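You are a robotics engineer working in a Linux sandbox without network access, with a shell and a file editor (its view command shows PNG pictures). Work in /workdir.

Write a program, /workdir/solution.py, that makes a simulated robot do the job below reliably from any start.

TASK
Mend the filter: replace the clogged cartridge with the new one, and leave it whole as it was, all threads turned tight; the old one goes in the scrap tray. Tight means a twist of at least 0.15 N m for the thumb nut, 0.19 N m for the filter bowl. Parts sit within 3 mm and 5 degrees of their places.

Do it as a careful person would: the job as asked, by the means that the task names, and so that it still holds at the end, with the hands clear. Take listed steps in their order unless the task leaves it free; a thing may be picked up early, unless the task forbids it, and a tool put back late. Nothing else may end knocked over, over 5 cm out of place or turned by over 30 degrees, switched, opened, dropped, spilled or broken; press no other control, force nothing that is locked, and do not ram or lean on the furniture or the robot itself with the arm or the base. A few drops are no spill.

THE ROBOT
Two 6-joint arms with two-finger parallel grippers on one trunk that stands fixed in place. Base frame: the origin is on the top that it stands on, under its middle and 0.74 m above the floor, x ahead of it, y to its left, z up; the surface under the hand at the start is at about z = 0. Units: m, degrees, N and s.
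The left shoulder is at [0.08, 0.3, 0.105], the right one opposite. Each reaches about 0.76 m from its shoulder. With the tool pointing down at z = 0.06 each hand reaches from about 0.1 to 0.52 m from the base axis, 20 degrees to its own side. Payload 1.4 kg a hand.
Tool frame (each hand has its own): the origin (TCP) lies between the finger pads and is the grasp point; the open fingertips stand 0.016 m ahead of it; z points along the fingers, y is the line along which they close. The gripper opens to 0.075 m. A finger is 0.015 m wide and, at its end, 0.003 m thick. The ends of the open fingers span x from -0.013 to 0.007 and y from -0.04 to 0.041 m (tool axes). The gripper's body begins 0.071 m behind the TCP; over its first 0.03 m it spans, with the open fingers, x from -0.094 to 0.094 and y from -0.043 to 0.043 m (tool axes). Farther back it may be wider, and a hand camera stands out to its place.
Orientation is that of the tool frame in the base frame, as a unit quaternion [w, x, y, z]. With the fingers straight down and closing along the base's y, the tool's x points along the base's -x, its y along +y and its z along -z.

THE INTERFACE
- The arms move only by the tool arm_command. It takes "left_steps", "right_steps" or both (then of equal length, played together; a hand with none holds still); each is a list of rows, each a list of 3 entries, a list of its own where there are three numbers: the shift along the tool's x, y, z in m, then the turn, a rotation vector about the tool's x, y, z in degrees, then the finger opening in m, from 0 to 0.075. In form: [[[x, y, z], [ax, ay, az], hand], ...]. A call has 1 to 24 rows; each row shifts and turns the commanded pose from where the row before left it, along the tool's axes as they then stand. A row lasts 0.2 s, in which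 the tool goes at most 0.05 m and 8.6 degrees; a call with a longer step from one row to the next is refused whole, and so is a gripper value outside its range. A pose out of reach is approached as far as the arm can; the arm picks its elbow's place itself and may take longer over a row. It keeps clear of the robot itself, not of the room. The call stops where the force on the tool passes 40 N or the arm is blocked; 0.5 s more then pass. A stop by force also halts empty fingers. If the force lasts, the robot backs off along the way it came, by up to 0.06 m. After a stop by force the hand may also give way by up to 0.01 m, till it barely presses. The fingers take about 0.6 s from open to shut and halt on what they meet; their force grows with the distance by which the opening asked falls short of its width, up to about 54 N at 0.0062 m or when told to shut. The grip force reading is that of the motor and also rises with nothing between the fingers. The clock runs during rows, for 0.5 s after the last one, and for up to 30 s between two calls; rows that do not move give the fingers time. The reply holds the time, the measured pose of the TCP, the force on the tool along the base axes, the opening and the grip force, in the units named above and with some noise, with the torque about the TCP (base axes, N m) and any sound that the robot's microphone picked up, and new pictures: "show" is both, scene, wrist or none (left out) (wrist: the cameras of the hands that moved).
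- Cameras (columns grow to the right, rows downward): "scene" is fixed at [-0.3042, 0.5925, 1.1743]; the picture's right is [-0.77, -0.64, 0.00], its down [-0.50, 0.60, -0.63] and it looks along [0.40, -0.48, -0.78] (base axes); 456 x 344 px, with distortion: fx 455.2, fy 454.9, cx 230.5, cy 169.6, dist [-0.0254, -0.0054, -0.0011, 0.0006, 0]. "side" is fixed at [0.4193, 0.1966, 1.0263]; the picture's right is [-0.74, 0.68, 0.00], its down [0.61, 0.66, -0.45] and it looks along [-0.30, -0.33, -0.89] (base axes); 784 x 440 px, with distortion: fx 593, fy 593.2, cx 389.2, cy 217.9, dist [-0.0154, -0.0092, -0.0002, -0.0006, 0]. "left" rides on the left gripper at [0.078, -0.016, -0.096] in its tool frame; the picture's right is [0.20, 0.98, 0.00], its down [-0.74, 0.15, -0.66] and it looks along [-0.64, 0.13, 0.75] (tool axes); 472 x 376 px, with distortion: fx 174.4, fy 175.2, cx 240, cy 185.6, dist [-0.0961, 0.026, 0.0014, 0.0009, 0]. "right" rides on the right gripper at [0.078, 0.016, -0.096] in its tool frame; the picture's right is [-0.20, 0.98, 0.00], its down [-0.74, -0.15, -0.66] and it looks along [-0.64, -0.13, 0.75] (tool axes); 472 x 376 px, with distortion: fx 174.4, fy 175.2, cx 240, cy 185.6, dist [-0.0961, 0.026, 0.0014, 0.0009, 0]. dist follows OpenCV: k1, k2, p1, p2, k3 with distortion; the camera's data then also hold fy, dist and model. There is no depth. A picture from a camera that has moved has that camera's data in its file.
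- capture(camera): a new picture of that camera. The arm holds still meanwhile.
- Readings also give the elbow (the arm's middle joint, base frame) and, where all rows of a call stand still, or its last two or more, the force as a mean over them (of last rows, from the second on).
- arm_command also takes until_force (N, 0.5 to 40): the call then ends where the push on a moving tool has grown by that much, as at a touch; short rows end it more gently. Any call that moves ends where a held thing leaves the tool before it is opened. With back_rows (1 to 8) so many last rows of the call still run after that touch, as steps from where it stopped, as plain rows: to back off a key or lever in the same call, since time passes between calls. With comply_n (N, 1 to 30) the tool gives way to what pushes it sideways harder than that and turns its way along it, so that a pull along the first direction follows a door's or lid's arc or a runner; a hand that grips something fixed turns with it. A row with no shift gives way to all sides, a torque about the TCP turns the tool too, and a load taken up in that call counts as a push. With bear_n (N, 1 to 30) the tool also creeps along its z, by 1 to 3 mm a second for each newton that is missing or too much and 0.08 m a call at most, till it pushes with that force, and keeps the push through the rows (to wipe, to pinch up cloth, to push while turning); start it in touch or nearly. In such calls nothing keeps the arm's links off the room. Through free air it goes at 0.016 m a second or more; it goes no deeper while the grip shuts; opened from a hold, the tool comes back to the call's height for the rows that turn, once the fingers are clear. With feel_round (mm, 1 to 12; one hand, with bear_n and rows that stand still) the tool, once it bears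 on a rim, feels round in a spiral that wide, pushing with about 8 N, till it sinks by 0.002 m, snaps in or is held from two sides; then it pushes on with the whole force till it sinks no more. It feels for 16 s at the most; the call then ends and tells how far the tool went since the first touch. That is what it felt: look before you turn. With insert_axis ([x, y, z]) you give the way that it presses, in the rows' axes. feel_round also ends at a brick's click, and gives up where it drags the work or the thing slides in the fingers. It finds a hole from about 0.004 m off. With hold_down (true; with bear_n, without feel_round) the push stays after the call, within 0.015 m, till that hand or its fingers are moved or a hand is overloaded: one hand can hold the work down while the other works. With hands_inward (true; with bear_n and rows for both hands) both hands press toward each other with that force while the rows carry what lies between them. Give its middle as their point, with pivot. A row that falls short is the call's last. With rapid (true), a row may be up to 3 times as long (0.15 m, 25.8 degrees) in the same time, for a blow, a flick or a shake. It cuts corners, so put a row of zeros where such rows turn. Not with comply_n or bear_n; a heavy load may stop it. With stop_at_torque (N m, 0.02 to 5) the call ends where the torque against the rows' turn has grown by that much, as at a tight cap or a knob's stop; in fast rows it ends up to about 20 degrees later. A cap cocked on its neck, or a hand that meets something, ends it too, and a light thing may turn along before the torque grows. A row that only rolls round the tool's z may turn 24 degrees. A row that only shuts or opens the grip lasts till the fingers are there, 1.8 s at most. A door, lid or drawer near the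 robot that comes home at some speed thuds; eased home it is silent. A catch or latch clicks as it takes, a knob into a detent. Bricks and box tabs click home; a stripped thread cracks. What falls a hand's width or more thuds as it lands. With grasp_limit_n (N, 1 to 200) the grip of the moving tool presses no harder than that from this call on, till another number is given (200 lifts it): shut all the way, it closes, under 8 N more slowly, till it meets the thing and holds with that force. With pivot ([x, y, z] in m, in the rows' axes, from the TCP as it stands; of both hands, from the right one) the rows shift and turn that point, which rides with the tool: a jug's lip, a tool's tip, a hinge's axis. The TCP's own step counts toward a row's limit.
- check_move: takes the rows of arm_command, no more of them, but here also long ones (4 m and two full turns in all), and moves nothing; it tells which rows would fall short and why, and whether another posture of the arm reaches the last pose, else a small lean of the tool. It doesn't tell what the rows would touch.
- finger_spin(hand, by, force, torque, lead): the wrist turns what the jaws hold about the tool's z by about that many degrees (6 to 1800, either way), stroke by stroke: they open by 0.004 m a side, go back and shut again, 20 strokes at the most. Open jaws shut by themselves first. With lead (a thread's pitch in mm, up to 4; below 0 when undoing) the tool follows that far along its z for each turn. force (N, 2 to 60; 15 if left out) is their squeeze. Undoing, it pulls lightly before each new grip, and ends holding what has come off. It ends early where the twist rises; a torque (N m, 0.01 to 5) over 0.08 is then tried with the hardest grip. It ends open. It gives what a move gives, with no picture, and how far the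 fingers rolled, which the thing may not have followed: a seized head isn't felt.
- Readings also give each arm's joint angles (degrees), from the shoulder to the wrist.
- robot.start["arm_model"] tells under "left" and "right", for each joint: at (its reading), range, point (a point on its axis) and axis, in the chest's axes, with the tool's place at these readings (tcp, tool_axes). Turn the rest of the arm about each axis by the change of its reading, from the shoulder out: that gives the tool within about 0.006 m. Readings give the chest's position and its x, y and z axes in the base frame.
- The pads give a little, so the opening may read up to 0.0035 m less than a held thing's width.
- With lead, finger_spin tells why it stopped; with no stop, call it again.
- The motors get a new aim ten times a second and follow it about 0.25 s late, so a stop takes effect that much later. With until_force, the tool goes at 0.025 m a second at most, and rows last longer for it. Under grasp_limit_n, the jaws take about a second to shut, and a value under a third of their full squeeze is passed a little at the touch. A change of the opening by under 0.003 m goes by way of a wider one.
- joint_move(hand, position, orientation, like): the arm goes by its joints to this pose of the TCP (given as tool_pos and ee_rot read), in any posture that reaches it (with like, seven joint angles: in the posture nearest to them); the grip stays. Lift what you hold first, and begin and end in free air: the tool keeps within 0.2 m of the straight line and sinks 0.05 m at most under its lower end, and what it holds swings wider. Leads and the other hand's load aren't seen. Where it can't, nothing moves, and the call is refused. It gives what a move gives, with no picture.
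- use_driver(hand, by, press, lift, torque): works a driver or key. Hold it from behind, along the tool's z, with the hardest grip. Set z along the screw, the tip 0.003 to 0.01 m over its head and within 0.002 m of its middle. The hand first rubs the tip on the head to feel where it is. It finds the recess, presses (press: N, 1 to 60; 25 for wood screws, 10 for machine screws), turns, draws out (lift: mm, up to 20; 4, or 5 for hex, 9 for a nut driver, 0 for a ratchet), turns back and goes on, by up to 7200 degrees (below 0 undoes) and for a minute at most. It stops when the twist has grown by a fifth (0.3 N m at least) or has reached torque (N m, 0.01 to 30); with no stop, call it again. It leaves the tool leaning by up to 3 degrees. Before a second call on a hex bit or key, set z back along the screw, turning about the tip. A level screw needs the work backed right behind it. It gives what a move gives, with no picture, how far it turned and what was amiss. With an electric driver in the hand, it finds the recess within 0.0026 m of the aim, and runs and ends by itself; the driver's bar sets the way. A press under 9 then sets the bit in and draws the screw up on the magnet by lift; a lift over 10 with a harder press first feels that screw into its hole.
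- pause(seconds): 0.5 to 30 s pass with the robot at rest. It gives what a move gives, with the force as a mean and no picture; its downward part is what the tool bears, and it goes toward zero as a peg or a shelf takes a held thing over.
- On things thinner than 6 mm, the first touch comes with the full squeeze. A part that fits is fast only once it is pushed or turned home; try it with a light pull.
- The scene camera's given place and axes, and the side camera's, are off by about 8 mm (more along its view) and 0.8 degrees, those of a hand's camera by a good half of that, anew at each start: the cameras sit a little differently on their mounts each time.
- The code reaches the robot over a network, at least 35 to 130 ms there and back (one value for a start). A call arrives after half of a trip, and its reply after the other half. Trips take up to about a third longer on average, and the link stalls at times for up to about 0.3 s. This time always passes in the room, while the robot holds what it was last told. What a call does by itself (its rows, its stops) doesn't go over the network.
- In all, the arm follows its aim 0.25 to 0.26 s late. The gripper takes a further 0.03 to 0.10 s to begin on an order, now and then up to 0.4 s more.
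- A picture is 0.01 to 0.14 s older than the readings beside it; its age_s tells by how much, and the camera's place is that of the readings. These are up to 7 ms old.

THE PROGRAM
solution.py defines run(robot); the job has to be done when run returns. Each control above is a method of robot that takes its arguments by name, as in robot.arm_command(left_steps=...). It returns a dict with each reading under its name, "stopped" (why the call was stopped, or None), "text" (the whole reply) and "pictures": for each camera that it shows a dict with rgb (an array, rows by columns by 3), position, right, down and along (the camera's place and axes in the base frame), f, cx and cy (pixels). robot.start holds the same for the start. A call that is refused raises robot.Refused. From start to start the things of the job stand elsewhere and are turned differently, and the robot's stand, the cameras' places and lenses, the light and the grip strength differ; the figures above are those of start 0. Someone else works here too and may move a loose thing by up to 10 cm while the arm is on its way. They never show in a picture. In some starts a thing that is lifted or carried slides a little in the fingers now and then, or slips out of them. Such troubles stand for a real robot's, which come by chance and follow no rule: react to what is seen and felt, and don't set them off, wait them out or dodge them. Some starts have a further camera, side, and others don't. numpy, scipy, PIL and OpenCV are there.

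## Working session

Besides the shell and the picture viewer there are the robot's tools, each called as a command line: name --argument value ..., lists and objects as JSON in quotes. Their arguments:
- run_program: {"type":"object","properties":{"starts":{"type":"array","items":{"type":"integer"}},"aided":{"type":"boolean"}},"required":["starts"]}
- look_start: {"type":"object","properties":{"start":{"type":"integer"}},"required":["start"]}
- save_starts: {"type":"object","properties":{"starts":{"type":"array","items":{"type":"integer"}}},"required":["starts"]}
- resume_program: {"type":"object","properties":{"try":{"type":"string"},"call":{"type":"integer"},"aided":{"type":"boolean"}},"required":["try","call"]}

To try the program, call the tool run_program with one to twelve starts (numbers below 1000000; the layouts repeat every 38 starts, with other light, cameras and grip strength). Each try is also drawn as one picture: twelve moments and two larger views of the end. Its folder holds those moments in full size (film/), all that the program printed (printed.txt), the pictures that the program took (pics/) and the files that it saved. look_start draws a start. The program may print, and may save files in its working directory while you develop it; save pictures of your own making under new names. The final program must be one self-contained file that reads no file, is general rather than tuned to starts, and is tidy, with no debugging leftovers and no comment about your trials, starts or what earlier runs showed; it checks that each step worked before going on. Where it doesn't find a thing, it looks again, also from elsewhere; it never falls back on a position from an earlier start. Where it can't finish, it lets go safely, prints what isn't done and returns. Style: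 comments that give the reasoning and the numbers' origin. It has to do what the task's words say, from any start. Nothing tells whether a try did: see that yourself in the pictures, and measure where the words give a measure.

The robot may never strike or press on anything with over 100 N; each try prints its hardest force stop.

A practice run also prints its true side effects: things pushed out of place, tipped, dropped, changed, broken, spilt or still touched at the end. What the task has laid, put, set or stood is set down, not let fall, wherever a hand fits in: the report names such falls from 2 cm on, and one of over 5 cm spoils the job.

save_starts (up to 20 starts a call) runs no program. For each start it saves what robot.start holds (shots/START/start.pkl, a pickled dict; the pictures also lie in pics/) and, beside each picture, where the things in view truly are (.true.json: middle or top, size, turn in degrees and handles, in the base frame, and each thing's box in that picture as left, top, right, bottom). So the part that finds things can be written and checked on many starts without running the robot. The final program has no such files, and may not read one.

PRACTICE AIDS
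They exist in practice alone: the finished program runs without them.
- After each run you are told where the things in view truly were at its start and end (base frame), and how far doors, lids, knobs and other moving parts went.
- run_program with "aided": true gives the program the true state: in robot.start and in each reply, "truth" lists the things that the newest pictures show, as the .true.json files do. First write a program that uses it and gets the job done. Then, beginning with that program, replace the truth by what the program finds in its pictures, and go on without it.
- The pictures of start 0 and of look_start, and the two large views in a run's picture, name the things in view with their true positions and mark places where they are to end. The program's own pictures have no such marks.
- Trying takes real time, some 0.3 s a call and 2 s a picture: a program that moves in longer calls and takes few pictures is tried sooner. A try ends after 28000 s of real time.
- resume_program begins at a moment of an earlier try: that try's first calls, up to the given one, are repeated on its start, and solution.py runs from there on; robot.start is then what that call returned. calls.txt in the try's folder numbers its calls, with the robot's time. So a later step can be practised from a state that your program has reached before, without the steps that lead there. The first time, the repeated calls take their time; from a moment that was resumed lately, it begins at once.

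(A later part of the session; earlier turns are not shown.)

run_program --starts '[4000,4001,4002,4003,4004,4005,4006,4007,4008,4009,4010,4011]'

```text
start 4000: the program ran to its end; ended at 828 s after 557 calls; force stops 0; side effects: none; picture: runs/047_start4000/film.png
truly, at the start (base frame, m): cartridge middle [0.168, 0.106, 0.022], turned 171.0 degrees; thumb nut middle [0.332, 0.163, 0.103], turned -135.0 degrees; filter bowl middle [0.332, 0.163, 0.084], turned -135.0 degrees; clogged cartridge middle [0.332, 0.163, 0.074], turned -135.0 degrees; scrap top [0.403, 0.369, 0.004], turned -126.0 degrees; scrap tray middle [0.403, 0.369, 0.018], turned -126.0 degrees; leaflet middle [0.525, -0.023, 0.133], turned -123.0 degrees
truly, at the end (base frame, m): cartridge middle [0.333, 0.162, 0.074], turned 175.0 degrees; thumb nut middle [0.332, 0.163, 0.103], turned -117.0 degrees; filter bowl middle [0.332, 0.163, 0.084], turned 41.0 degrees; clogged cartridge middle [0.404, 0.367, 0.026], turned -157.0 degrees; scrap top [0.403, 0.369, 0.004], turned -126.0 degrees; scrap tray middle [0.403, 0.369, 0.018], turned -126.0 degrees
The filter is mended.

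start 4001: the program ran to its end; ended at 820 s after 586 calls; force stops 0; side effects: none; picture: runs/047_start4001/film.png
truly, at the start (base frame, m): cartridge middle [0.352, -0.163, 0.022], turned 107.0 degrees; thumb nut middle [0.27, 0.0, 0.103], turned -90.0 degrees; filter bowl middle [0.27, 0.0, 0.084], turned -90.0 degrees; clogged cartridge middle [0.27, 0.0, 0.074], turned -90.0 degrees; scrap top [0.281, 0.205, 0.004], turned -113.0 degrees; scrap tray middle [0.281, 0.205, 0.018], turned -113.0 degrees; leaflet middle [0.546, -0.028, 0.133], turned -73.0 degrees; dust mask middle [0.65, 0.5, 0.032], turned -70.0 degrees
truly, at the end (base frame, m): cartridge middle [0.27, 0.0, 0.074], turned 136.0 degrees; thumb nut middle [0.27, 0.0, 0.103], turned -71.0 degrees; filter bowl middle [0.27, 0.0, 0.084], turned 29.0 degrees; clogged cartridge middle [0.276, 0.195, 0.026], turned -61.0 degrees; scrap top [0.281, 0.205, 0.004], turned -113.0 degrees; scrap tray middle [0.281, 0.205, 0.018], turned -113.0 degrees
The filter is mended.

start 4002: the program ran to its end; ended at 818 s after 576 calls; force stops 0; side effects: none; picture: runs/047_start4002/film.png
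truly, at the start (base frame, m): cartridge middle [0.271, 0.021, 0.022], turned 77.0 degrees; thumb nut middle [0.332, 0.163, 0.103], turned -135.0 degrees; filter bowl middle [0.332, 0.163, 0.084], turned -135.0 degrees; clogged cartridge middle [0.332, 0.163, 0.074], turned -135.0 degrees; scrap top [0.458, 0.418, 0.004], turned -157.0 degrees; scrap tray middle [0.458, 0.418, 0.018], turned -157.0 degrees; leaflet middle [0.5, -0.039, 0.133], turned -123.0 degrees
truly, at the end (base frame, m): cartridge middle [0.332, 0.163, 0.074], turned 108.0 degrees; thumb nut middle [0.332, 0.163, 0.103], turned -108.0 degrees; filter bowl middle [0.332, 0.163, 0.084], turned -6.0 degrees; clogged cartridge middle [0.458, 0.42, 0.026], turned -149.0 degrees; scrap top [0.458, 0.418, 0.004], turned -157.0 degrees; scrap tray middle [0.458, 0.418, 0.018], turned -157.0 degrees
The filter is mended.

start 4003: the program ran to its end; ended at 810 s after 563 calls; force stops 0; side effects: none; picture: runs/047_start4003/film.png
truly, at the start (base frame, m): cartridge middle [0.244, -0.188, 0.022], turned 156.0 degrees; thumb nut middle [0.27, 0.0, 0.103], turned -90.0 degrees; filter bowl middle [0.27, 0.0, 0.084], turned -90.0 degrees; clogged cartridge middle [0.27, 0.0, 0.074], turned -90.0 degrees; scrap top [0.241, 0.279, 0.004], turned -113.0 degrees; scrap tray middle [0.241, 0.279, 0.018], turned -113.0 degrees; leaflet middle [0.511, -0.01, 0.133], turned -89.0 degrees; dust mask middle [0.65, 0.5, 0.032], turned -70.0 degrees
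truly, at the end (base frame, m): cartridge middle [0.27, 0.0, 0.074], turned 180.0 degrees; thumb nut middle [0.27, 0.0, 0.103], turned -78.0 degrees; filter bowl middle [0.27, 0.0, 0.084], turned 25.0 degrees; clogged cartridge middle [0.24, 0.273, 0.026], turned 17.0 degrees; scrap top [0.241, 0.279, 0.004], turned -113.0 degrees; scrap tray middle [0.241, 0.279, 0.018], turned -113.0 degrees
The filter is mended.

start 4004: the program ran to its end; ended at 878 s after 623 calls; force stops 0; side effects: none; picture: runs/047_start4004/film.png
truly, at the start (base frame, m): cartridge middle [0.321, -0.244, 0.022], turned 154.0 degrees; thumb nut middle [0.22, -0.05, 0.103], turned -90.0 degrees; filter bowl middle [0.22, -0.05, 0.084], turned -90.0 degrees; clogged cartridge middle [0.22, -0.05, 0.074], turned -90.0 degrees; scrap top [0.177, 0.145, 0.004], turned -96.0 degrees; scrap tray middle [0.177, 0.145, 0.018], turned -96.0 degrees; leaflet middle [0.444, 0.09, 0.133], turned -85.0 degrees; dust mask middle [0.6, 0.45, 0.032], turned -70.0 degrees
truly, at the end (base frame, m): cartridge middle [0.22, -0.05, 0.074], turned -131.0 degrees; thumb nut middle [0.22, -0.05, 0.103], turned -62.0 degrees; filter bowl middle [0.22, -0.05, 0.084], turned 30.0 degrees; clogged cartridge middle [0.179, 0.143, 0.026], turned -18.0 degrees; scrap top [0.177, 0.145, 0.004], turned -96.0 degrees; scrap tray middle [0.177, 0.145, 0.018], turned -96.0 degrees
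The filter is mended.

start 4005: the program ran to its end; ended at 844 s after 591 calls; force stops 0; side effects: none; picture: runs/047_start4005/film.png
truly, at the start (base frame, m): cartridge middle [0.269, -0.13, 0.022], turned -21.0 degrees; thumb nut middle [0.27, 0.0, 0.103], turned -90.0 degrees; filter bowl middle [0.27, 0.0, 0.084], turned -90.0 degrees; clogged cartridge middle [0.27, 0.0, 0.074], turned -90.0 degrees; scrap top [0.22, 0.228, 0.004], turned -60.0 degrees; scrap tray middle [0.22, 0.228, 0.018], turned -60.0 degrees; leaflet middle [0.543, -0.008, 0.133], turned -100.0 degrees; dust mask middle [0.65, 0.5, 0.032], turned -70.0 degrees
truly, at the end (base frame, m): cartridge middle [0.27, 0.0, 0.074], turned 13.0 degrees; thumb nut middle [0.27, 0.0, 0.103], turned -79.0 degrees; filter bowl middle [0.27, 0.0, 0.084], turned 29.0 degrees; clogged cartridge middle [0.221, 0.23, 0.026], turned 1.0 degrees; scrap top [0.22, 0.228, 0.004], turned -60.0 degrees; scrap tray middle [0.22, 0.228, 0.018], turned -60.0 degrees
The filter is mended.

start 4006: the program ran to its end; ended at 855 s after 568 calls; force stops 0; side effects: none; picture: runs/047_start4006/film.png
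truly, at the start (base frame, m): cartridge middle [0.241, -0.305, 0.022], turned 44.0 degrees; thumb nut middle [0.27, -0.1, 0.103], turned -90.0 degrees; filter bowl middle [0.27, -0.1, 0.084], turned -90.0 degrees; clogged cartridge middle [0.27, -0.1, 0.074], turned -90.0 degrees; scrap top [0.19, 0.117, 0.004], turned -125.0 degrees; leaflet middle [0.546, -0.218, 0.133], turned -74.0 degrees; dust mask middle [0.65, 0.4, 0.032], turned -70.0 degrees; scrap tray middle [0.19, 0.117, 0.018], turned -125.0 degrees
truly, at the end (base frame, m): cartridge middle [0.27, -0.1, 0.074], turned 30.0 degrees; thumb nut middle [0.27, -0.1, 0.103], turned -69.0 degrees; filter bowl middle [0.27, -0.1, 0.084], turned 35.0 degrees; clogged cartridge middle [0.19, 0.113, 0.026], turned 28.0 degrees; leaflet middle [0.546, -0.218, 0.133], turned -74.0 degrees; scrap tray middle [0.19, 0.117, 0.018], turned -125.0 degrees
The filter is mended.

start 4007: the program ran to its end; ended at 823 s after 585 calls; force stops 0; side effects: none; picture: runs/047_start4007/film.png
truly, at the start (base frame, m): cartridge middle [0.272, -0.224, 0.022], turned -127.0 degrees; thumb nut middle [0.22, -0.05, 0.103], turned -90.0 degrees; filter bowl middle [0.22, -0.05, 0.084], turned -90.0 degrees; clogged cartridge middle [0.22, -0.05, 0.074], turned -90.0 degrees; scrap top [0.231, 0.216, 0.004], turned -104.0 degrees; leaflet middle [0.482, -0.135, 0.133], turned -76.0 degrees; scrap tray middle [0.231, 0.216, 0.018], turned -104.0 degrees; dust mask middle [0.6, 0.45, 0.032], turned -70.0 degrees
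truly, at the end (base frame, m): cartridge middle [0.221, -0.049, 0.074], turned -89.0 degrees; thumb nut middle [0.22, -0.05, 0.103], turned -64.0 degrees; filter bowl middle [0.22, -0.05, 0.084], turned 34.0 degrees; clogged cartridge middle [0.23, 0.211, 0.026], turned -22.0 degrees; scrap top [0.231, 0.216, 0.004], turned -104.0 degrees; scrap tray middle [0.231, 0.216, 0.018], turned -104.0 degrees; leaflet middle [0.482, -0.135, 0.133], turned -76.0 degrees
The filter is mended.

start 4008: the program ran to its end; ended at 792 s after 553 calls; force stops 0; side effects: none; picture: runs/047_start4008/film.png
truly, at the start (base frame, m): cartridge middle [0.19, 0.076, 0.022], turned -11.0 degrees; thumb nut middle [0.332, 0.163, 0.103], turned -135.0 degrees; filter bowl middle [0.332, 0.163, 0.084], turned -135.0 degrees; clogged cartridge middle [0.332, 0.163, 0.074], turned -135.0 degrees; scrap top [0.422, 0.394, 0.004], turned -115.0 degrees; scrap tray middle [0.422, 0.394, 0.018], turned -115.0 degrees; leaflet middle [0.519, 0.011, 0.133], turned -124.0 degrees
truly, at the end (base frame, m): cartridge middle [0.333, 0.162, 0.074], turned 21.0 degrees; thumb nut middle [0.332, 0.163, 0.103], turned -117.0 degrees; filter bowl middle [0.332, 0.163, 0.084], turned -16.0 degrees; clogged cartridge middle [0.425, 0.39, 0.026], turned -123.0 degrees; scrap top [0.422, 0.394, 0.004], turned -115.0 degrees; scrap tray middle [0.422, 0.394, 0.018], turned -115.0 degrees
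The filter is mended.

start 4009: the program ran to its end; ended at 840 s after 583 calls; force stops 0; side effects: none; picture: runs/047_start4009/film.png
truly, at the start (base frame, m): cartridge middle [0.187, -0.184, 0.022], turned 116.0 degrees; thumb nut middle [0.22, 0.0, 0.103], turned -90.0 degrees; filter bowl middle [0.22, 0.0, 0.084], turned -90.0 degrees; clogged cartridge middle [0.22, 0.0, 0.074], turned -90.0 degrees; scrap top [0.305, 0.201, 0.004], turned -63.0 degrees; scrap tray middle [0.305, 0.201, 0.018], turned -63.0 degrees; dust mask middle [0.6, 0.5, 0.032], turned -70.0 degrees; leaflet middle [0.566, 0.011, 0.133], turned -79.0 degrees
truly, at the end (base frame, m): cartridge middle [0.22, 0.0, 0.074], turned 114.0 degrees; thumb nut middle [0.22, 0.0, 0.103], turned -70.0 degrees; filter bowl middle [0.22, 0.0, 0.084], turned 29.0 degrees; clogged cartridge middle [0.304, 0.2, 0.026], turned 9.0 degrees; scrap top [0.305, 0.201, 0.004], turned -63.0 degrees; scrap tray middle [0.305, 0.201, 0.018], turned -63.0 degrees
The filter is mended.

start 4010: the program ran to its end; ended at 819 s after 606 calls; force stops 0; side effects: none; picture: runs/047_start4010/film.png
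truly, at the start (base frame, m): cartridge middle [0.341, -0.183, 0.022], turned -13.0 degrees; thumb nut middle [0.27, -0.05, 0.103], turned -90.0 degrees; filter bowl middle [0.27, -0.05, 0.084], turned -90.0 degrees; clogged cartridge middle [0.27, -0.05, 0.074], turned -90.0 degrees; scrap top [0.139, 0.11, 0.004], turned -73.0 degrees; leaflet middle [0.585, -0.124, 0.133], turned -105.0 degrees; dust mask middle [0.65, 0.45, 0.032], turned -70.0 degrees; scrap tray middle [0.139, 0.11, 0.018], turned -73.0 degrees
truly, at the end (base frame, m): cartridge middle [0.269, -0.05, 0.074], turned -17.0 degrees; thumb nut middle [0.27, -0.05, 0.103], turned -68.0 degrees; filter bowl middle [0.27, -0.05, 0.084], turned 31.0 degrees; clogged cartridge middle [0.141, 0.104, 0.026], turned -165.0 degrees; scrap top [0.139, 0.11, 0.004], turned -73.0 degrees; scrap tray middle [0.139, 0.11, 0.018], turned -73.0 degrees; leaflet middle [0.585, -0.124, 0.133], turned -105.0 degrees
The filter is mended.

start 4011: the program ran to its end; ended at 820 s after 573 calls; force stops 0; side effects: none; picture: runs/047_start4011/film.png
truly, at the start (base frame, m): cartridge middle [0.31, 0.092, 0.022], turned -130.0 degrees; thumb nut middle [0.22, 0.1, 0.103], turned -90.0 degrees; filter bowl middle [0.22, 0.1, 0.084], turned -90.0 degrees; clogged cartridge middle [0.22, 0.1, 0.074], turned -90.0 degrees; scrap top [0.225, 0.367, 0.004], turned -54.0 degrees; scrap tray middle [0.225, 0.367, 0.018], turned -54.0 degrees; leaflet middle [0.553, 0.105, 0.133], turned -83.0 degrees; dust mask middle [0.6, 0.6, 0.032], turned -70.0 degrees
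truly, at the end (base frame, m): cartridge middle [0.22, 0.1, 0.074], turned -82.0 degrees; thumb nut middle [0.22, 0.1, 0.103], turned -60.0 degrees; filter bowl middle [0.22, 0.1, 0.084], turned 30.0 degrees; clogged cartridge middle [0.225, 0.366, 0.026], turned -43.0 degrees; scrap top [0.225, 0.367, 0.004], turned -54.0 degrees; scrap tray middle [0.225, 0.367, 0.018], turned -54.0 degrees; leaflet middle [0.553, 0.105, 0.133], turned -83.0 degrees
The filter is mended.
```

```bash
cd /workdir && cmp solution.py bak/sol_046.py && echo same && wc -l solution.py && sed -n 1,80p solution.py
```

```text
same
1636 solution.py
"""Mend the filter: bowl and thumb nut off, clogged cartridge into the scrap tray, new one on, nut and bowl tight.

The arms' readings are off by millimetres and degrees, but the nut finds its thread only within about a millimetre. So
the filter's base, which is screwed to the table, serves as a landmark: each picture of a hand camera is matched against
a model of it, and the match corrects a model of that arm's errors. What a picture tells poorly is felt by touch. Each
step checks its outcome; after a mishap the part is looked for anew and the step is taken up from where it stands.

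Units are m, degrees, N and N m; rotation vectors are in radians. A pose is a 4 x 4 matrix, in the base frame unless
said otherwise. The sizes of the filter, its parts, the tray and the fingers' outline were measured in pictures of the
hand cameras; the limits of rows and the other figures of the gripper come from the robot's description.
"""

from collections import namedtuple
from contextlib import suppress
from copy import copy
from itertools import product

import cv2
import numpy as np
from numpy.linalg import inv, norm
from scipy.spatial.transform import Rotation


class Unfinished(Exception):
    """The job cannot go on."""


class Mishap(Exception):
    """A step went wrong in a way that a fresh look and another go can mend."""


# ---------------------------------------------------------------------------------------------------------- geometry


def rotation(vector):
    return Rotation.from_rotvec(vector).as_matrix()


def turn_of(matrix):
    return Rotation.from_matrix(matrix).as_rotvec()


def about_y(degrees):
    return rotation([0, np.radians(degrees), 0])


def about_z(degrees):
    return rotation([0, 0, np.radians(degrees)])


def pose(turn=np.eye(3), place=(0, 0, 0)):
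    T = np.eye(4)
    T[:3, :3], T[:3, 3] = turn, place
    return T


def shift(x, y, z):
    return pose(place=(x, y, z))


def twist(six):
    """The pose for a shift and a rotation vector, which is the form of a row too."""
    return pose(rotation(six[3:]), six[:3])


def untwist(T):
    return np.r_[T[:3, 3], turn_of(T[:3, :3])]


def apply(T, points):
    return points @ T[:3, :3].T + T[:3, 3]


def bearing(vector):
    return np.degrees(np.arctan2(vector[1], vector[0]))


def spread(*sigmas):
    """The covariance of independent errors with these standard deviations."""
    return np.diag(np.square(np.hstack(sigmas)))
```

run_program --starts '[5000,5001,5002,5003,5004,5005,5006,5007,5008,5009,5010,5011]'

```text
start 5000: the program ran to its end; ended at 798 s after 570 calls; force stops 0; side effects: none; picture: runs/048_start5000/film.png
truly, at the start (base frame, m): cartridge middle [0.298, -0.382, 0.022], turned 23.0 degrees; thumb nut middle [0.27, -0.1, 0.103], turned -90.0 degrees; filter bowl middle [0.27, -0.1, 0.084], turned -90.0 degrees; clogged cartridge middle [0.27, -0.1, 0.074], turned -90.0 degrees; scrap top [0.212, 0.182, 0.004], turned -69.0 degrees; leaflet middle [0.495, -0.236, 0.133], turned -96.0 degrees; scrap tray middle [0.212, 0.182, 0.018], turned -69.0 degrees; dust mask middle [0.65, 0.4, 0.032], turned -70.0 degrees
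truly, at the end (base frame, m): cartridge middle [0.269, -0.1, 0.074], turned 86.0 degrees; thumb nut middle [0.27, -0.1, 0.103], turned -64.0 degrees; filter bowl middle [0.27, -0.1, 0.084], turned 31.0 degrees; clogged cartridge middle [0.216, 0.187, 0.026], turned -3.0 degrees; scrap top [0.213, 0.182, 0.004], turned -69.0 degrees; leaflet middle [0.495, -0.236, 0.133], turned -96.0 degrees; scrap tray middle [0.213, 0.182, 0.018], turned -69.0 degrees
The filter is mended.

start 5001: the program ran to its end; ended at 879 s after 602 calls; force stops 0; side effects: none; picture: runs/048_start5001/film.png
truly, at the start (base frame, m): cartridge middle [0.242, -0.241, 0.022], turned 34.0 degrees; thumb nut middle [0.27, 0.0, 0.103], turned -90.0 degrees; filter bowl middle [0.27, 0.0, 0.084], turned -90.0 degrees; clogged cartridge middle [0.27, 0.0, 0.074], turned -90.0 degrees; scrap top [0.249, 0.254, 0.004], turned -97.0 degrees; scrap tray middle [0.249, 0.254, 0.018], turned -97.0 degrees; leaflet middle [0.599, 0.12, 0.133], turned -92.0 degrees; dust mask middle [0.65, 0.5, 0.032], turned -70.0 degrees
truly, at the end (base frame, m): cartridge middle [0.27, 0.0, 0.074], turned 11.0 degrees; thumb nut middle [0.27, 0.0, 0.103], turned -84.0 degrees; filter bowl middle [0.27, 0.0, 0.084], turned 28.0 degrees; clogged cartridge middle [0.249, 0.243, 0.026], turned 8.0 degrees; scrap top [0.249, 0.254, 0.004], turned -97.0 degrees; scrap tray middle [0.249, 0.254, 0.018], turned -97.0 degrees
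The filter is mended.

start 5002: the program ran to its end; ended at 816 s after 561 calls; force stops 0; side effects: none; picture: runs/048_start5002/film.png
truly, at the start (base frame, m): cartridge middle [0.228, 0.047, 0.022], turned -106.0 degrees; thumb nut middle [0.332, 0.163, 0.103], turned -135.0 degrees; filter bowl middle [0.332, 0.163, 0.084], turned -135.0 degrees; clogged cartridge middle [0.332, 0.163, 0.074], turned -135.0 degrees; scrap top [0.426, 0.407, 0.004], turned -117.0 degrees; scrap tray middle [0.426, 0.407, 0.018], turned -117.0 degrees; leaflet middle [0.498, -0.022, 0.133], turned -139.0 degrees
truly, at the end (base frame, m): cartridge middle [0.332, 0.163, 0.074], turned -173.0 degrees; thumb nut middle [0.332, 0.163, 0.103], turned -112.0 degrees; filter bowl middle [0.332, 0.163, 0.084], turned -14.0 degrees; clogged cartridge middle [0.421, 0.395, 0.026], turned -90.0 degrees; scrap top [0.426, 0.407, 0.004], turned -117.0 degrees; scrap tray middle [0.426, 0.407, 0.018], turned -117.0 degrees
The filter is mended.

start 5003: the program ran to its end; ended at 1002 s after 713 calls; force stops 0; side effects: none; picture: runs/048_start5003/film.png
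truly, at the start (base frame, m): cartridge middle [0.134, -0.209, 0.022], turned -48.0 degrees; thumb nut middle [0.27, -0.1, 0.103], turned -90.0 degrees; filter bowl middle [0.27, -0.1, 0.084], turned -90.0 degrees; clogged cartridge middle [0.27, -0.1, 0.074], turned -90.0 degrees; scrap top [0.199, 0.114, 0.004], turned -109.0 degrees; dust mask middle [0.65, 0.4, 0.032], turned -70.0 degrees; scrap tray middle [0.199, 0.114, 0.018], turned -109.0 degrees; leaflet middle [0.6, -0.087, 0.133], turned -89.0 degrees
truly, at the end (base frame, m): cartridge middle [0.27, -0.1, 0.074], turned -52.0 degrees; thumb nut middle [0.27, -0.1, 0.103], turned -72.0 degrees; filter bowl middle [0.27, -0.1, 0.084], turned 38.0 degrees; clogged cartridge middle [0.203, 0.112, 0.026], turned 27.0 degrees; scrap top [0.199, 0.114, 0.004], turned -109.0 degrees; scrap tray middle [0.199, 0.114, 0.018], turned -109.0 degrees
Another go: the new cartridge does not go on.
The filter is mended.

start 5004: the program ran to its end; ended at 875 s after 596 calls; force stops 0; side effects: none; picture: runs/048_start5004/film.png
truly, at the start (base frame, m): cartridge middle [0.191, -0.086, 0.022], turned -91.0 degrees; thumb nut middle [0.27, 0.0, 0.103], turned -90.0 degrees; filter bowl middle [0.27, 0.0, 0.084], turned -90.0 degrees; clogged cartridge middle [0.27, 0.0, 0.074], turned -90.0 degrees; scrap top [0.256, 0.238, 0.004], turned -89.0 degrees; scrap tray middle [0.256, 0.238, 0.018], turned -89.0 degrees; leaflet middle [0.529, -0.061, 0.133], turned -77.0 degrees; dust mask middle [0.65, 0.5, 0.032], turned -70.0 degrees
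truly, at the end (base frame, m): cartridge middle [0.269, -0.001, 0.074], turned -64.0 degrees; thumb nut middle [0.27, 0.0, 0.103], turned -76.0 degrees; filter bowl middle [0.27, 0.0, 0.084], turned 24.0 degrees; clogged cartridge middle [0.262, 0.237, 0.026], turned -52.0 degrees; scrap top [0.256, 0.238, 0.004], turned -89.0 degrees; scrap tray middle [0.256, 0.238, 0.018], turned -89.0 degrees
Another go: the fingers missed the thumb nut.
The filter is mended.

start 5005: the program ran to its end; ended at 859 s after 579 calls; force stops 0; side effects: none; picture: runs/048_start5005/film.png
truly, at the start (base frame, m): cartridge middle [0.198, -0.207, 0.022], turned -77.0 degrees; thumb nut middle [0.22, -0.05, 0.103], turned -90.0 degrees; filter bowl middle [0.22, -0.05, 0.084], turned -90.0 degrees; clogged cartridge middle [0.22, -0.05, 0.074], turned -90.0 degrees; scrap top [0.218, 0.164, 0.004], turned -98.0 degrees; leaflet middle [0.411, -0.166, 0.133], turned -93.0 degrees; scrap tray middle [0.218, 0.164, 0.018], turned -98.0 degrees; dust mask middle [0.6, 0.45, 0.032], turned -70.0 degrees
truly, at the end (base frame, m): cartridge middle [0.22, -0.05, 0.074], turned -112.0 degrees; thumb nut middle [0.22, -0.05, 0.103], turned -68.0 degrees; filter bowl middle [0.22, -0.05, 0.084], turned 26.0 degrees; clogged cartridge middle [0.221, 0.184, 0.026], turned -59.0 degrees; scrap top [0.218, 0.164, 0.004], turned -98.0 degrees; leaflet middle [0.411, -0.166, 0.133], turned -93.0 degrees; scrap tray middle [0.218, 0.164, 0.018], turned -98.0 degrees
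The filter is mended.

start 5006: the program ran to its end; ended at 1055 s after 772 calls; force stops 0; side effects: none; picture: runs/048_start5006/film.png
truly, at the start (base frame, m): cartridge middle [0.121, -0.134, 0.022], turned -98.0 degrees; thumb nut middle [0.27, 0.0, 0.103], turned -90.0 degrees; filter bowl middle [0.27, 0.0, 0.084], turned -90.0 degrees; clogged cartridge middle [0.27, 0.0, 0.074], turned -90.0 degrees; scrap top [0.307, 0.185, 0.004], turned -94.0 degrees; scrap tray middle [0.307, 0.185, 0.018], turned -94.0 degrees; leaflet middle [0.568, -0.078, 0.133], turned -105.0 degrees; dust mask middle [0.65, 0.5, 0.032], turned -70.0 degrees
truly, at the end (base frame, m): cartridge middle [0.27, 0.001, 0.074], turned 10.0 degrees; thumb nut middle [0.27, 0.0, 0.103], turned -166.0 degrees; filter bowl middle [0.27, 0.0, 0.084], turned 33.0 degrees; clogged cartridge middle [0.31, 0.182, 0.026], turned -67.0 degrees; scrap top [0.307, 0.185, 0.004], turned -94.0 degrees; scrap tray middle [0.307, 0.185, 0.018], turned -94.0 degrees
Another go: the filter bowl does not go on.
The filter is mended.

start 5007: the program ran to its end; ended at 850 s after 630 calls; force stops 0; side effects: none; picture: runs/048_start5007/film.png
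truly, at the start (base frame, m): cartridge middle [0.255, -0.241, 0.022], turned -88.0 degrees; thumb nut middle [0.27, -0.1, 0.103], turned -90.0 degrees; filter bowl middle [0.27, -0.1, 0.084], turned -90.0 degrees; clogged cartridge middle [0.27, -0.1, 0.074], turned -90.0 degrees; scrap top [0.229, 0.169, 0.004], turned -79.0 degrees; leaflet middle [0.483, -0.077, 0.133], turned -89.0 degrees; scrap tray middle [0.229, 0.169, 0.018], turned -79.0 degrees; dust mask middle [0.65, 0.4, 0.032], turned -70.0 degrees
truly, at the end (base frame, m): cartridge middle [0.27, -0.1, 0.074], turned -92.0 degrees; thumb nut middle [0.27, -0.1, 0.103], turned -60.0 degrees; filter bowl middle [0.27, -0.1, 0.084], turned 35.0 degrees; clogged cartridge middle [0.229, 0.185, 0.026], turned -94.0 degrees; scrap top [0.229, 0.169, 0.004], turned -79.0 degrees; scrap tray middle [0.229, 0.169, 0.018], turned -79.0 degrees; leaflet middle [0.483, -0.077, 0.133], turned -89.0 degrees
The filter is mended.

start 5008: the program ran to its end; ended at 833 s after 586 calls; force stops 0; side effects: none; picture: runs/048_start5008/film.png
truly, at the start (base frame, m): cartridge middle [0.266, -0.191, 0.022], turned -174.0 degrees; thumb nut middle [0.27, 0.05, 0.103], turned -90.0 degrees; filter bowl middle [0.27, 0.05, 0.084], turned -90.0 degrees; clogged cartridge middle [0.27, 0.05, 0.074], turned -90.0 degrees; scrap top [0.254, 0.31, 0.004], turned -107.0 degrees; scrap tray middle [0.254, 0.31, 0.018], turned -107.0 degrees; leaflet middle [0.568, -0.034, 0.133], turned -107.0 degrees; dust mask middle [0.65, 0.55, 0.032], turned -70.0 degrees
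truly, at the end (base frame, m): cartridge middle [0.269, 0.05, 0.074], turned -143.0 degrees; thumb nut middle [0.27, 0.05, 0.103], turned -67.0 degrees; filter bowl middle [0.27, 0.05, 0.084], turned 27.0 degrees; clogged cartridge middle [0.251, 0.303, 0.026], turned -39.0 degrees; scrap top [0.254, 0.31, 0.004], turned -107.0 degrees; scrap tray middle [0.254, 0.31, 0.018], turned -107.0 degrees
The filter is mended.

start 5009: the program ran to its end; ended at 848 s after 589 calls; force stops 0; side effects: none; picture: runs/048_start5009/film.png
truly, at the start (base frame, m): cartridge middle [0.227, -0.102, 0.022], turned 174.0 degrees; thumb nut middle [0.17, 0.05, 0.103], turned -90.0 degrees; filter bowl middle [0.17, 0.05, 0.084], turned -90.0 degrees; clogged cartridge middle [0.17, 0.05, 0.074], turned -90.0 degrees; scrap top [0.25, 0.322, 0.004], turned -89.0 degrees; scrap tray middle [0.25, 0.322, 0.018], turned -89.0 degrees; dust mask middle [0.55, 0.55, 0.032], turned -70.0 degrees; leaflet middle [0.512, 0.005, 0.133], turned -82.0 degrees
truly, at the end (base frame, m): cartridge middle [0.169, 0.05, 0.074], turned -163.0 degrees; thumb nut middle [0.17, 0.05, 0.103], turned -121.0 degrees; filter bowl middle [0.17, 0.05, 0.084], turned 1.0 degrees; clogged cartridge middle [0.249, 0.318, 0.026], turned -16.0 degrees; scrap top [0.25, 0.322, 0.004], turned -89.0 degrees; scrap tray middle [0.25, 0.322, 0.018], turned -89.0 degrees; dust mask middle [0.55, 0.55, 0.032], turned -70.0 degrees
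The filter is mended.

start 5010: the program ran to its end; ended at 815 s after 571 calls; force stops 0; side effects: none; picture: runs/048_start5010/film.png
truly, at the start (base frame, m): cartridge middle [0.262, -0.191, 0.022], turned 10.0 degrees; thumb nut middle [0.27, -0.05, 0.103], turned -90.0 degrees; filter bowl middle [0.27, -0.05, 0.084], turned -90.0 degrees; clogged cartridge middle [0.27, -0.05, 0.074], turned -90.0 degrees; scrap top [0.225, 0.132, 0.004], turned -89.0 degrees; scrap tray middle [0.225, 0.132, 0.018], turned -89.0 degrees; dust mask middle [0.65, 0.45, 0.032], turned -70.0 degrees; leaflet middle [0.613, -0.039, 0.133], turned -96.0 degrees
truly, at the end (base frame, m): cartridge middle [0.27, -0.049, 0.074], turned -26.0 degrees; thumb nut middle [0.27, -0.05, 0.103], turned -64.0 degrees; filter bowl middle [0.27, -0.05, 0.084], turned 23.0 degrees; clogged cartridge middle [0.226, 0.128, 0.026], turned -57.0 degrees; scrap top [0.225, 0.132, 0.004], turned -89.0 degrees; scrap tray middle [0.225, 0.132, 0.018], turned -89.0 degrees
The filter is mended.

start 5011: the program ran to its end; ended at 854 s after 599 calls; force stops 0; side effects: none; picture: runs/048_start5011/film.png
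truly, at the start (base frame, m): cartridge middle [0.14, -0.177, 0.022], turned 53.0 degrees; thumb nut middle [0.27, 0.0, 0.103], turned -90.0 degrees; filter bowl middle [0.27, 0.0, 0.084], turned -90.0 degrees; clogged cartridge middle [0.27, 0.0, 0.074], turned -90.0 degrees; scrap top [0.377, 0.23, 0.004], turned -69.0 degrees; scrap tray middle [0.377, 0.23, 0.018], turned -69.0 degrees; dust mask middle [0.65, 0.5, 0.032], turned -70.0 degrees; leaflet middle [0.593, 0.001, 0.133], turned -94.0 degrees
truly, at the end (base frame, m): cartridge middle [0.271, 0.0, 0.074], turned -9.0 degrees; thumb nut middle [0.27, 0.0, 0.103], turned -81.0 degrees; filter bowl middle [0.27, 0.0, 0.084], turned 27.0 degrees; clogged cartridge middle [0.374, 0.235, 0.026], turned -58.0 degrees; scrap top [0.377, 0.23, 0.004], turned -69.0 degrees; scrap tray middle [0.377, 0.23, 0.018], turned -69.0 degrees
The filter is mended.
```

View /workdir/runs/048_start5006/film.png

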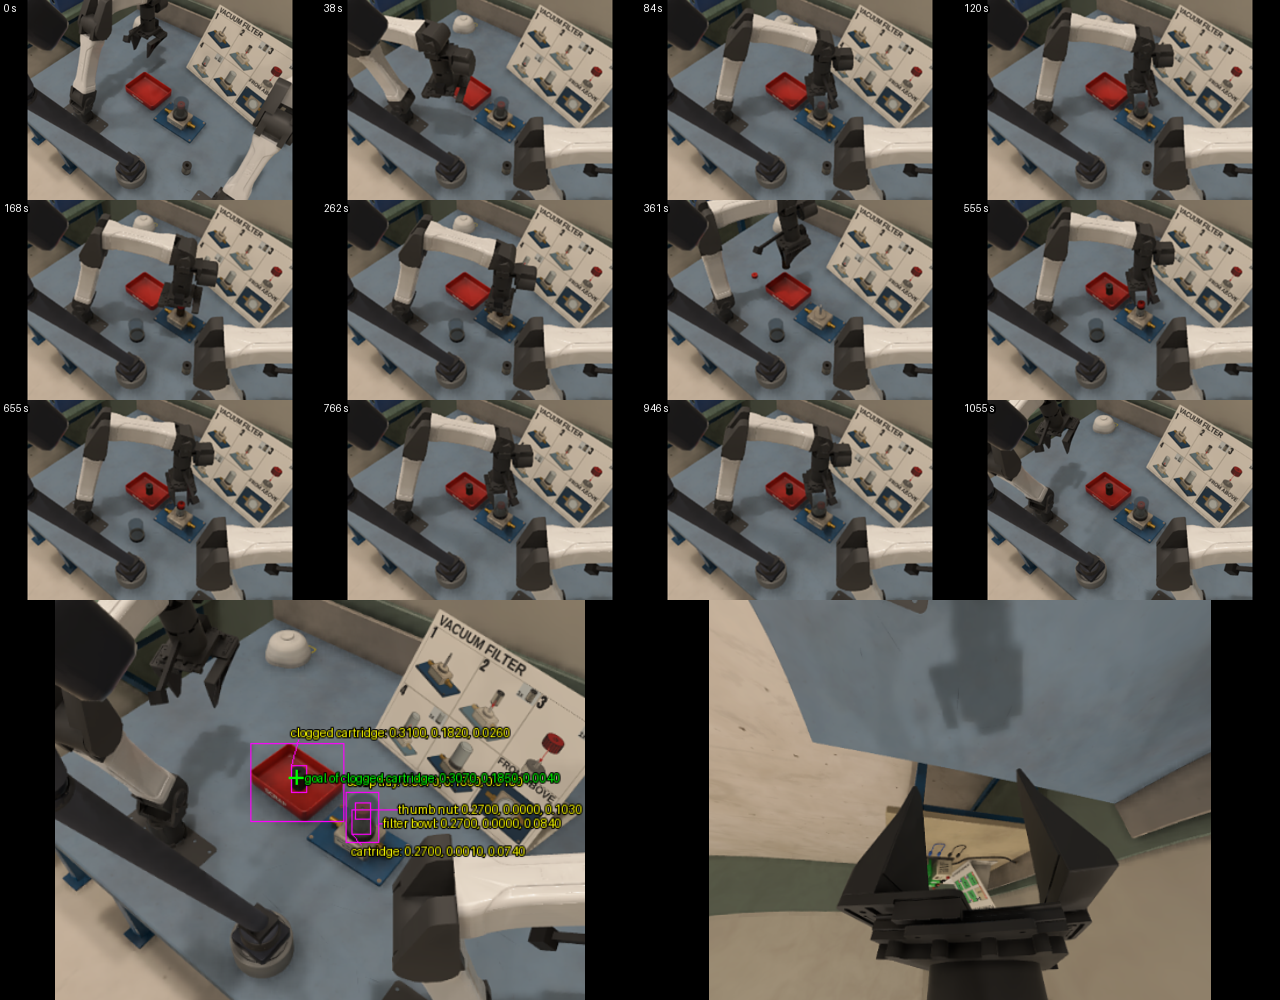

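```bash
cd /workdir && ls runs/048_start5006 && cat runs/048_start5006/printed.txt | head -20 && head -5 runs/048_start5006/calls.txt && grep -n "def " solution.py | sed -n 1,200p
```

```text
calls.txt
film
film.png
pics
printed.txt
solution.py
Another go: the filter bowl does not go on.
The filter is mended.
1 1.1 s arm_command
2 2.7 s arm_command
3 4.6 s arm_command
4 6.4 s arm_command
5 7.5 s arm_command
35:def rotation(vector):
39:def turn_of(matrix):
43:def about_y(degrees):
47:def about_z(degrees):
51:def pose(turn=np.eye(3), place=(0, 0, 0)):
57:def shift(x, y, z):
61:def twist(six):
66:def untwist(T):
70:def apply(T, points):
74:def bearing(vector):
78:def spread(*sigmas):
83:def ring(radius, z, count=40):
88:def cylinder(radius, bottom, top, count=40):
93:def box(xs, ys, zs):
110:def filter_model():
136:def gripper_solids(opening):
147:def gripper_hull(opening):
157:def held_at(height, lean=0):
162:def upright(T):
177:    def __init__(self, name, radius, height, width, hold, squeeze, seat, entry, thread=None, colour="grey", band=None):
194:    def middle(self, T=None):
208:    def __init__(self, picture, mat=None):
233:    def mat_colour(self, logs):
240:    def pixels(self, points):
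252:    def lookup(image, uv, hidden):
257:    def sample(self, image, points):
263:    def shows(self, colour, points):
267:    def outline(self, corners, step=2.0):
280:    def normals(self, points, directions):
285:    def paint(self, mask, outline):
292:    def hide(self, T, solids):
296:    def edges(self, channel, uv, normals, reach):
316:    def tracer(self, model):
318:        def trace(T, reach):
332:    def finger_tracer(self, opening):
342:        def trace(T, reach):
347:    def fit(self, trace, place, prior, reaches, start=None):
361:            def misses(x):
372:    def best_fit(self, trace, place, prior, reaches, tries, enough):
381:    def fit_part(self, part, T, prior, reaches=(5, 3, 2, 2)):
382:        def place(x):
389:    def spot_plate(self):
405:    def spot_part(self, part, turns, grid):
411:        def share(points, unseen):
437:    def wall_contrast(self, part, T):
458:    def __init__(self):
463:    def patches(self, view, colour):
471:    def note(self, view):
476:    def within(self, place, radius):
479:    def read(self, layer, points):
483:    def depth(self, mask):
487:    def tray_in(self, view):
494:    def gauge(self, pillars):
502:        def room(points):
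521:    def __init__(self, start, side):
529:    def forward(self, angles):
540:    def inverse(self, T, angles=None):
556:    def split(self, T):
567:    def join(self, azimuth, radius, z, tilt, spin):
583:    def __init__(self):
587:    def filter_pose(self, state=None):
591:    def axis(self, z):
608:    def __init__(self, robot, side, belief):
627:    def take(self, reply):
635:    def nearness(self, angles):
639:    def error(self, angles, state):
651:    def tool(self, state=None):
654:    def point(self):
657:    def spin(self):
660:    def load(self):
666:    def plan(self, T):
674:    def reaches(self, T, margin=1.5):
677:    def stretch(self, point):
681:    def at(self, point, grip, spin=0, lean=0):
685:    def least_lean(self, point, grip, spin=0):
692:    def over(self, point, spin=0):
695:    def station(self, azimuth, radius=0.17, z=0.22, lean=15, spin=0):
699:    def feasible(self, aim):
708:    def path(self, start, T, step):
724:    def route(self, place, spin):
733:    def has_way(self, grip, point, spin):
747:    def steps(self, rows):
750:    def rows_through(self, aims):
753:    def send(self, rows, **options):
779:    def follow(self, aims, **options):
783:    def go(self, T, step=0.025, **options):
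786:    def settle(self, tolerance=0.001, tries=6):
796:    def creep(self, T, step=0.0025):
812:    def ease(self):
816:    def roll(self, point, to, rate, lean=0, rise=0.0, **options):
833:    def rise(self):
838:    def travel(self, place, spin=0):
843:    def retire(self, azimuth=15):
853:    def open(self, opening=WIDE):
857:    def shut(self, part):
866:    def free(self):
870:    def tip(self, lean):
879:    def snap(self):
894:    def fix(self, view, tries=6):
908:        def deviation(state):
933:    def find_filter(self, view, guess):
942:    def feel_held(self, view):
944:        def fit(start, prior):
963:    def lies_at(self, z):
985:    def __init__(self, robot):
1008:    def other(self, hand):
1011:    def use(self, hand):
1020:    def look(self, hand, must_fix=False):
1030:    def fixed_views(self):
1034:    def survey(self):
1071:    def on_plate(self, places):
1074:    def resting_places(self, part, middle, span):
1093:    def sight(self, view, part, middle, span):
1120:    def search(self, part, middle, views):
1132:    def level_in(self, view, part):
1141:    def pillars(self, but):
1159:    def choose(self, part, stances):
1167:        def cost(stance):
1186:    def goal(self, part):
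1189:    def upright_stances(self, part, foot, other_end):
1205:    def tipping_stances(self, part):
1230:    def close_in(self, part, stance):
1274:    def pick(self, part):
1300:    def take(self, part):
1306:    def parking(self, hand, part):
1328:    def touch(self, hand, place, spin, lean, depth=0.02):
1334:    def set_down(self, hand, place, spin):
1350:    def carry(self, hand, place, spin, slack=np.inf):
1359:    def park(self, hand, next_grip=None):
1375:    def hover(self, hand, z, spin):
1387:    def approach(self, hand, lean, spin):
1395:    def straddle(self, hand, part, lean, spin):
1402:    def regrip(self, hand, part, spin, lean, **options):
1407:    def comes_off(self, hand):
1416:    def draw_off(self, hand, spin):
1424:    def unscrew(self, part):
1442:    def slide_off(self, part):
1458:    def find_hole(self, hand, ledge, through, spin, lean):
1472:    def leave(self, hand, part):
1481:    def prove(self, hand, part, lean):
1497:    def put_aside(self, part):
1503:    def scrap(self, part):
1518:    def insert(self, part):
1526:    def screw_on(self, part):
1569:    def put_away(self, hand):
1579:    def recover(self, part):
1597:    def attempt(self, step, part):
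1609:    def work(self):
1617:    def give_up(self):
1628:def run(robot):
```

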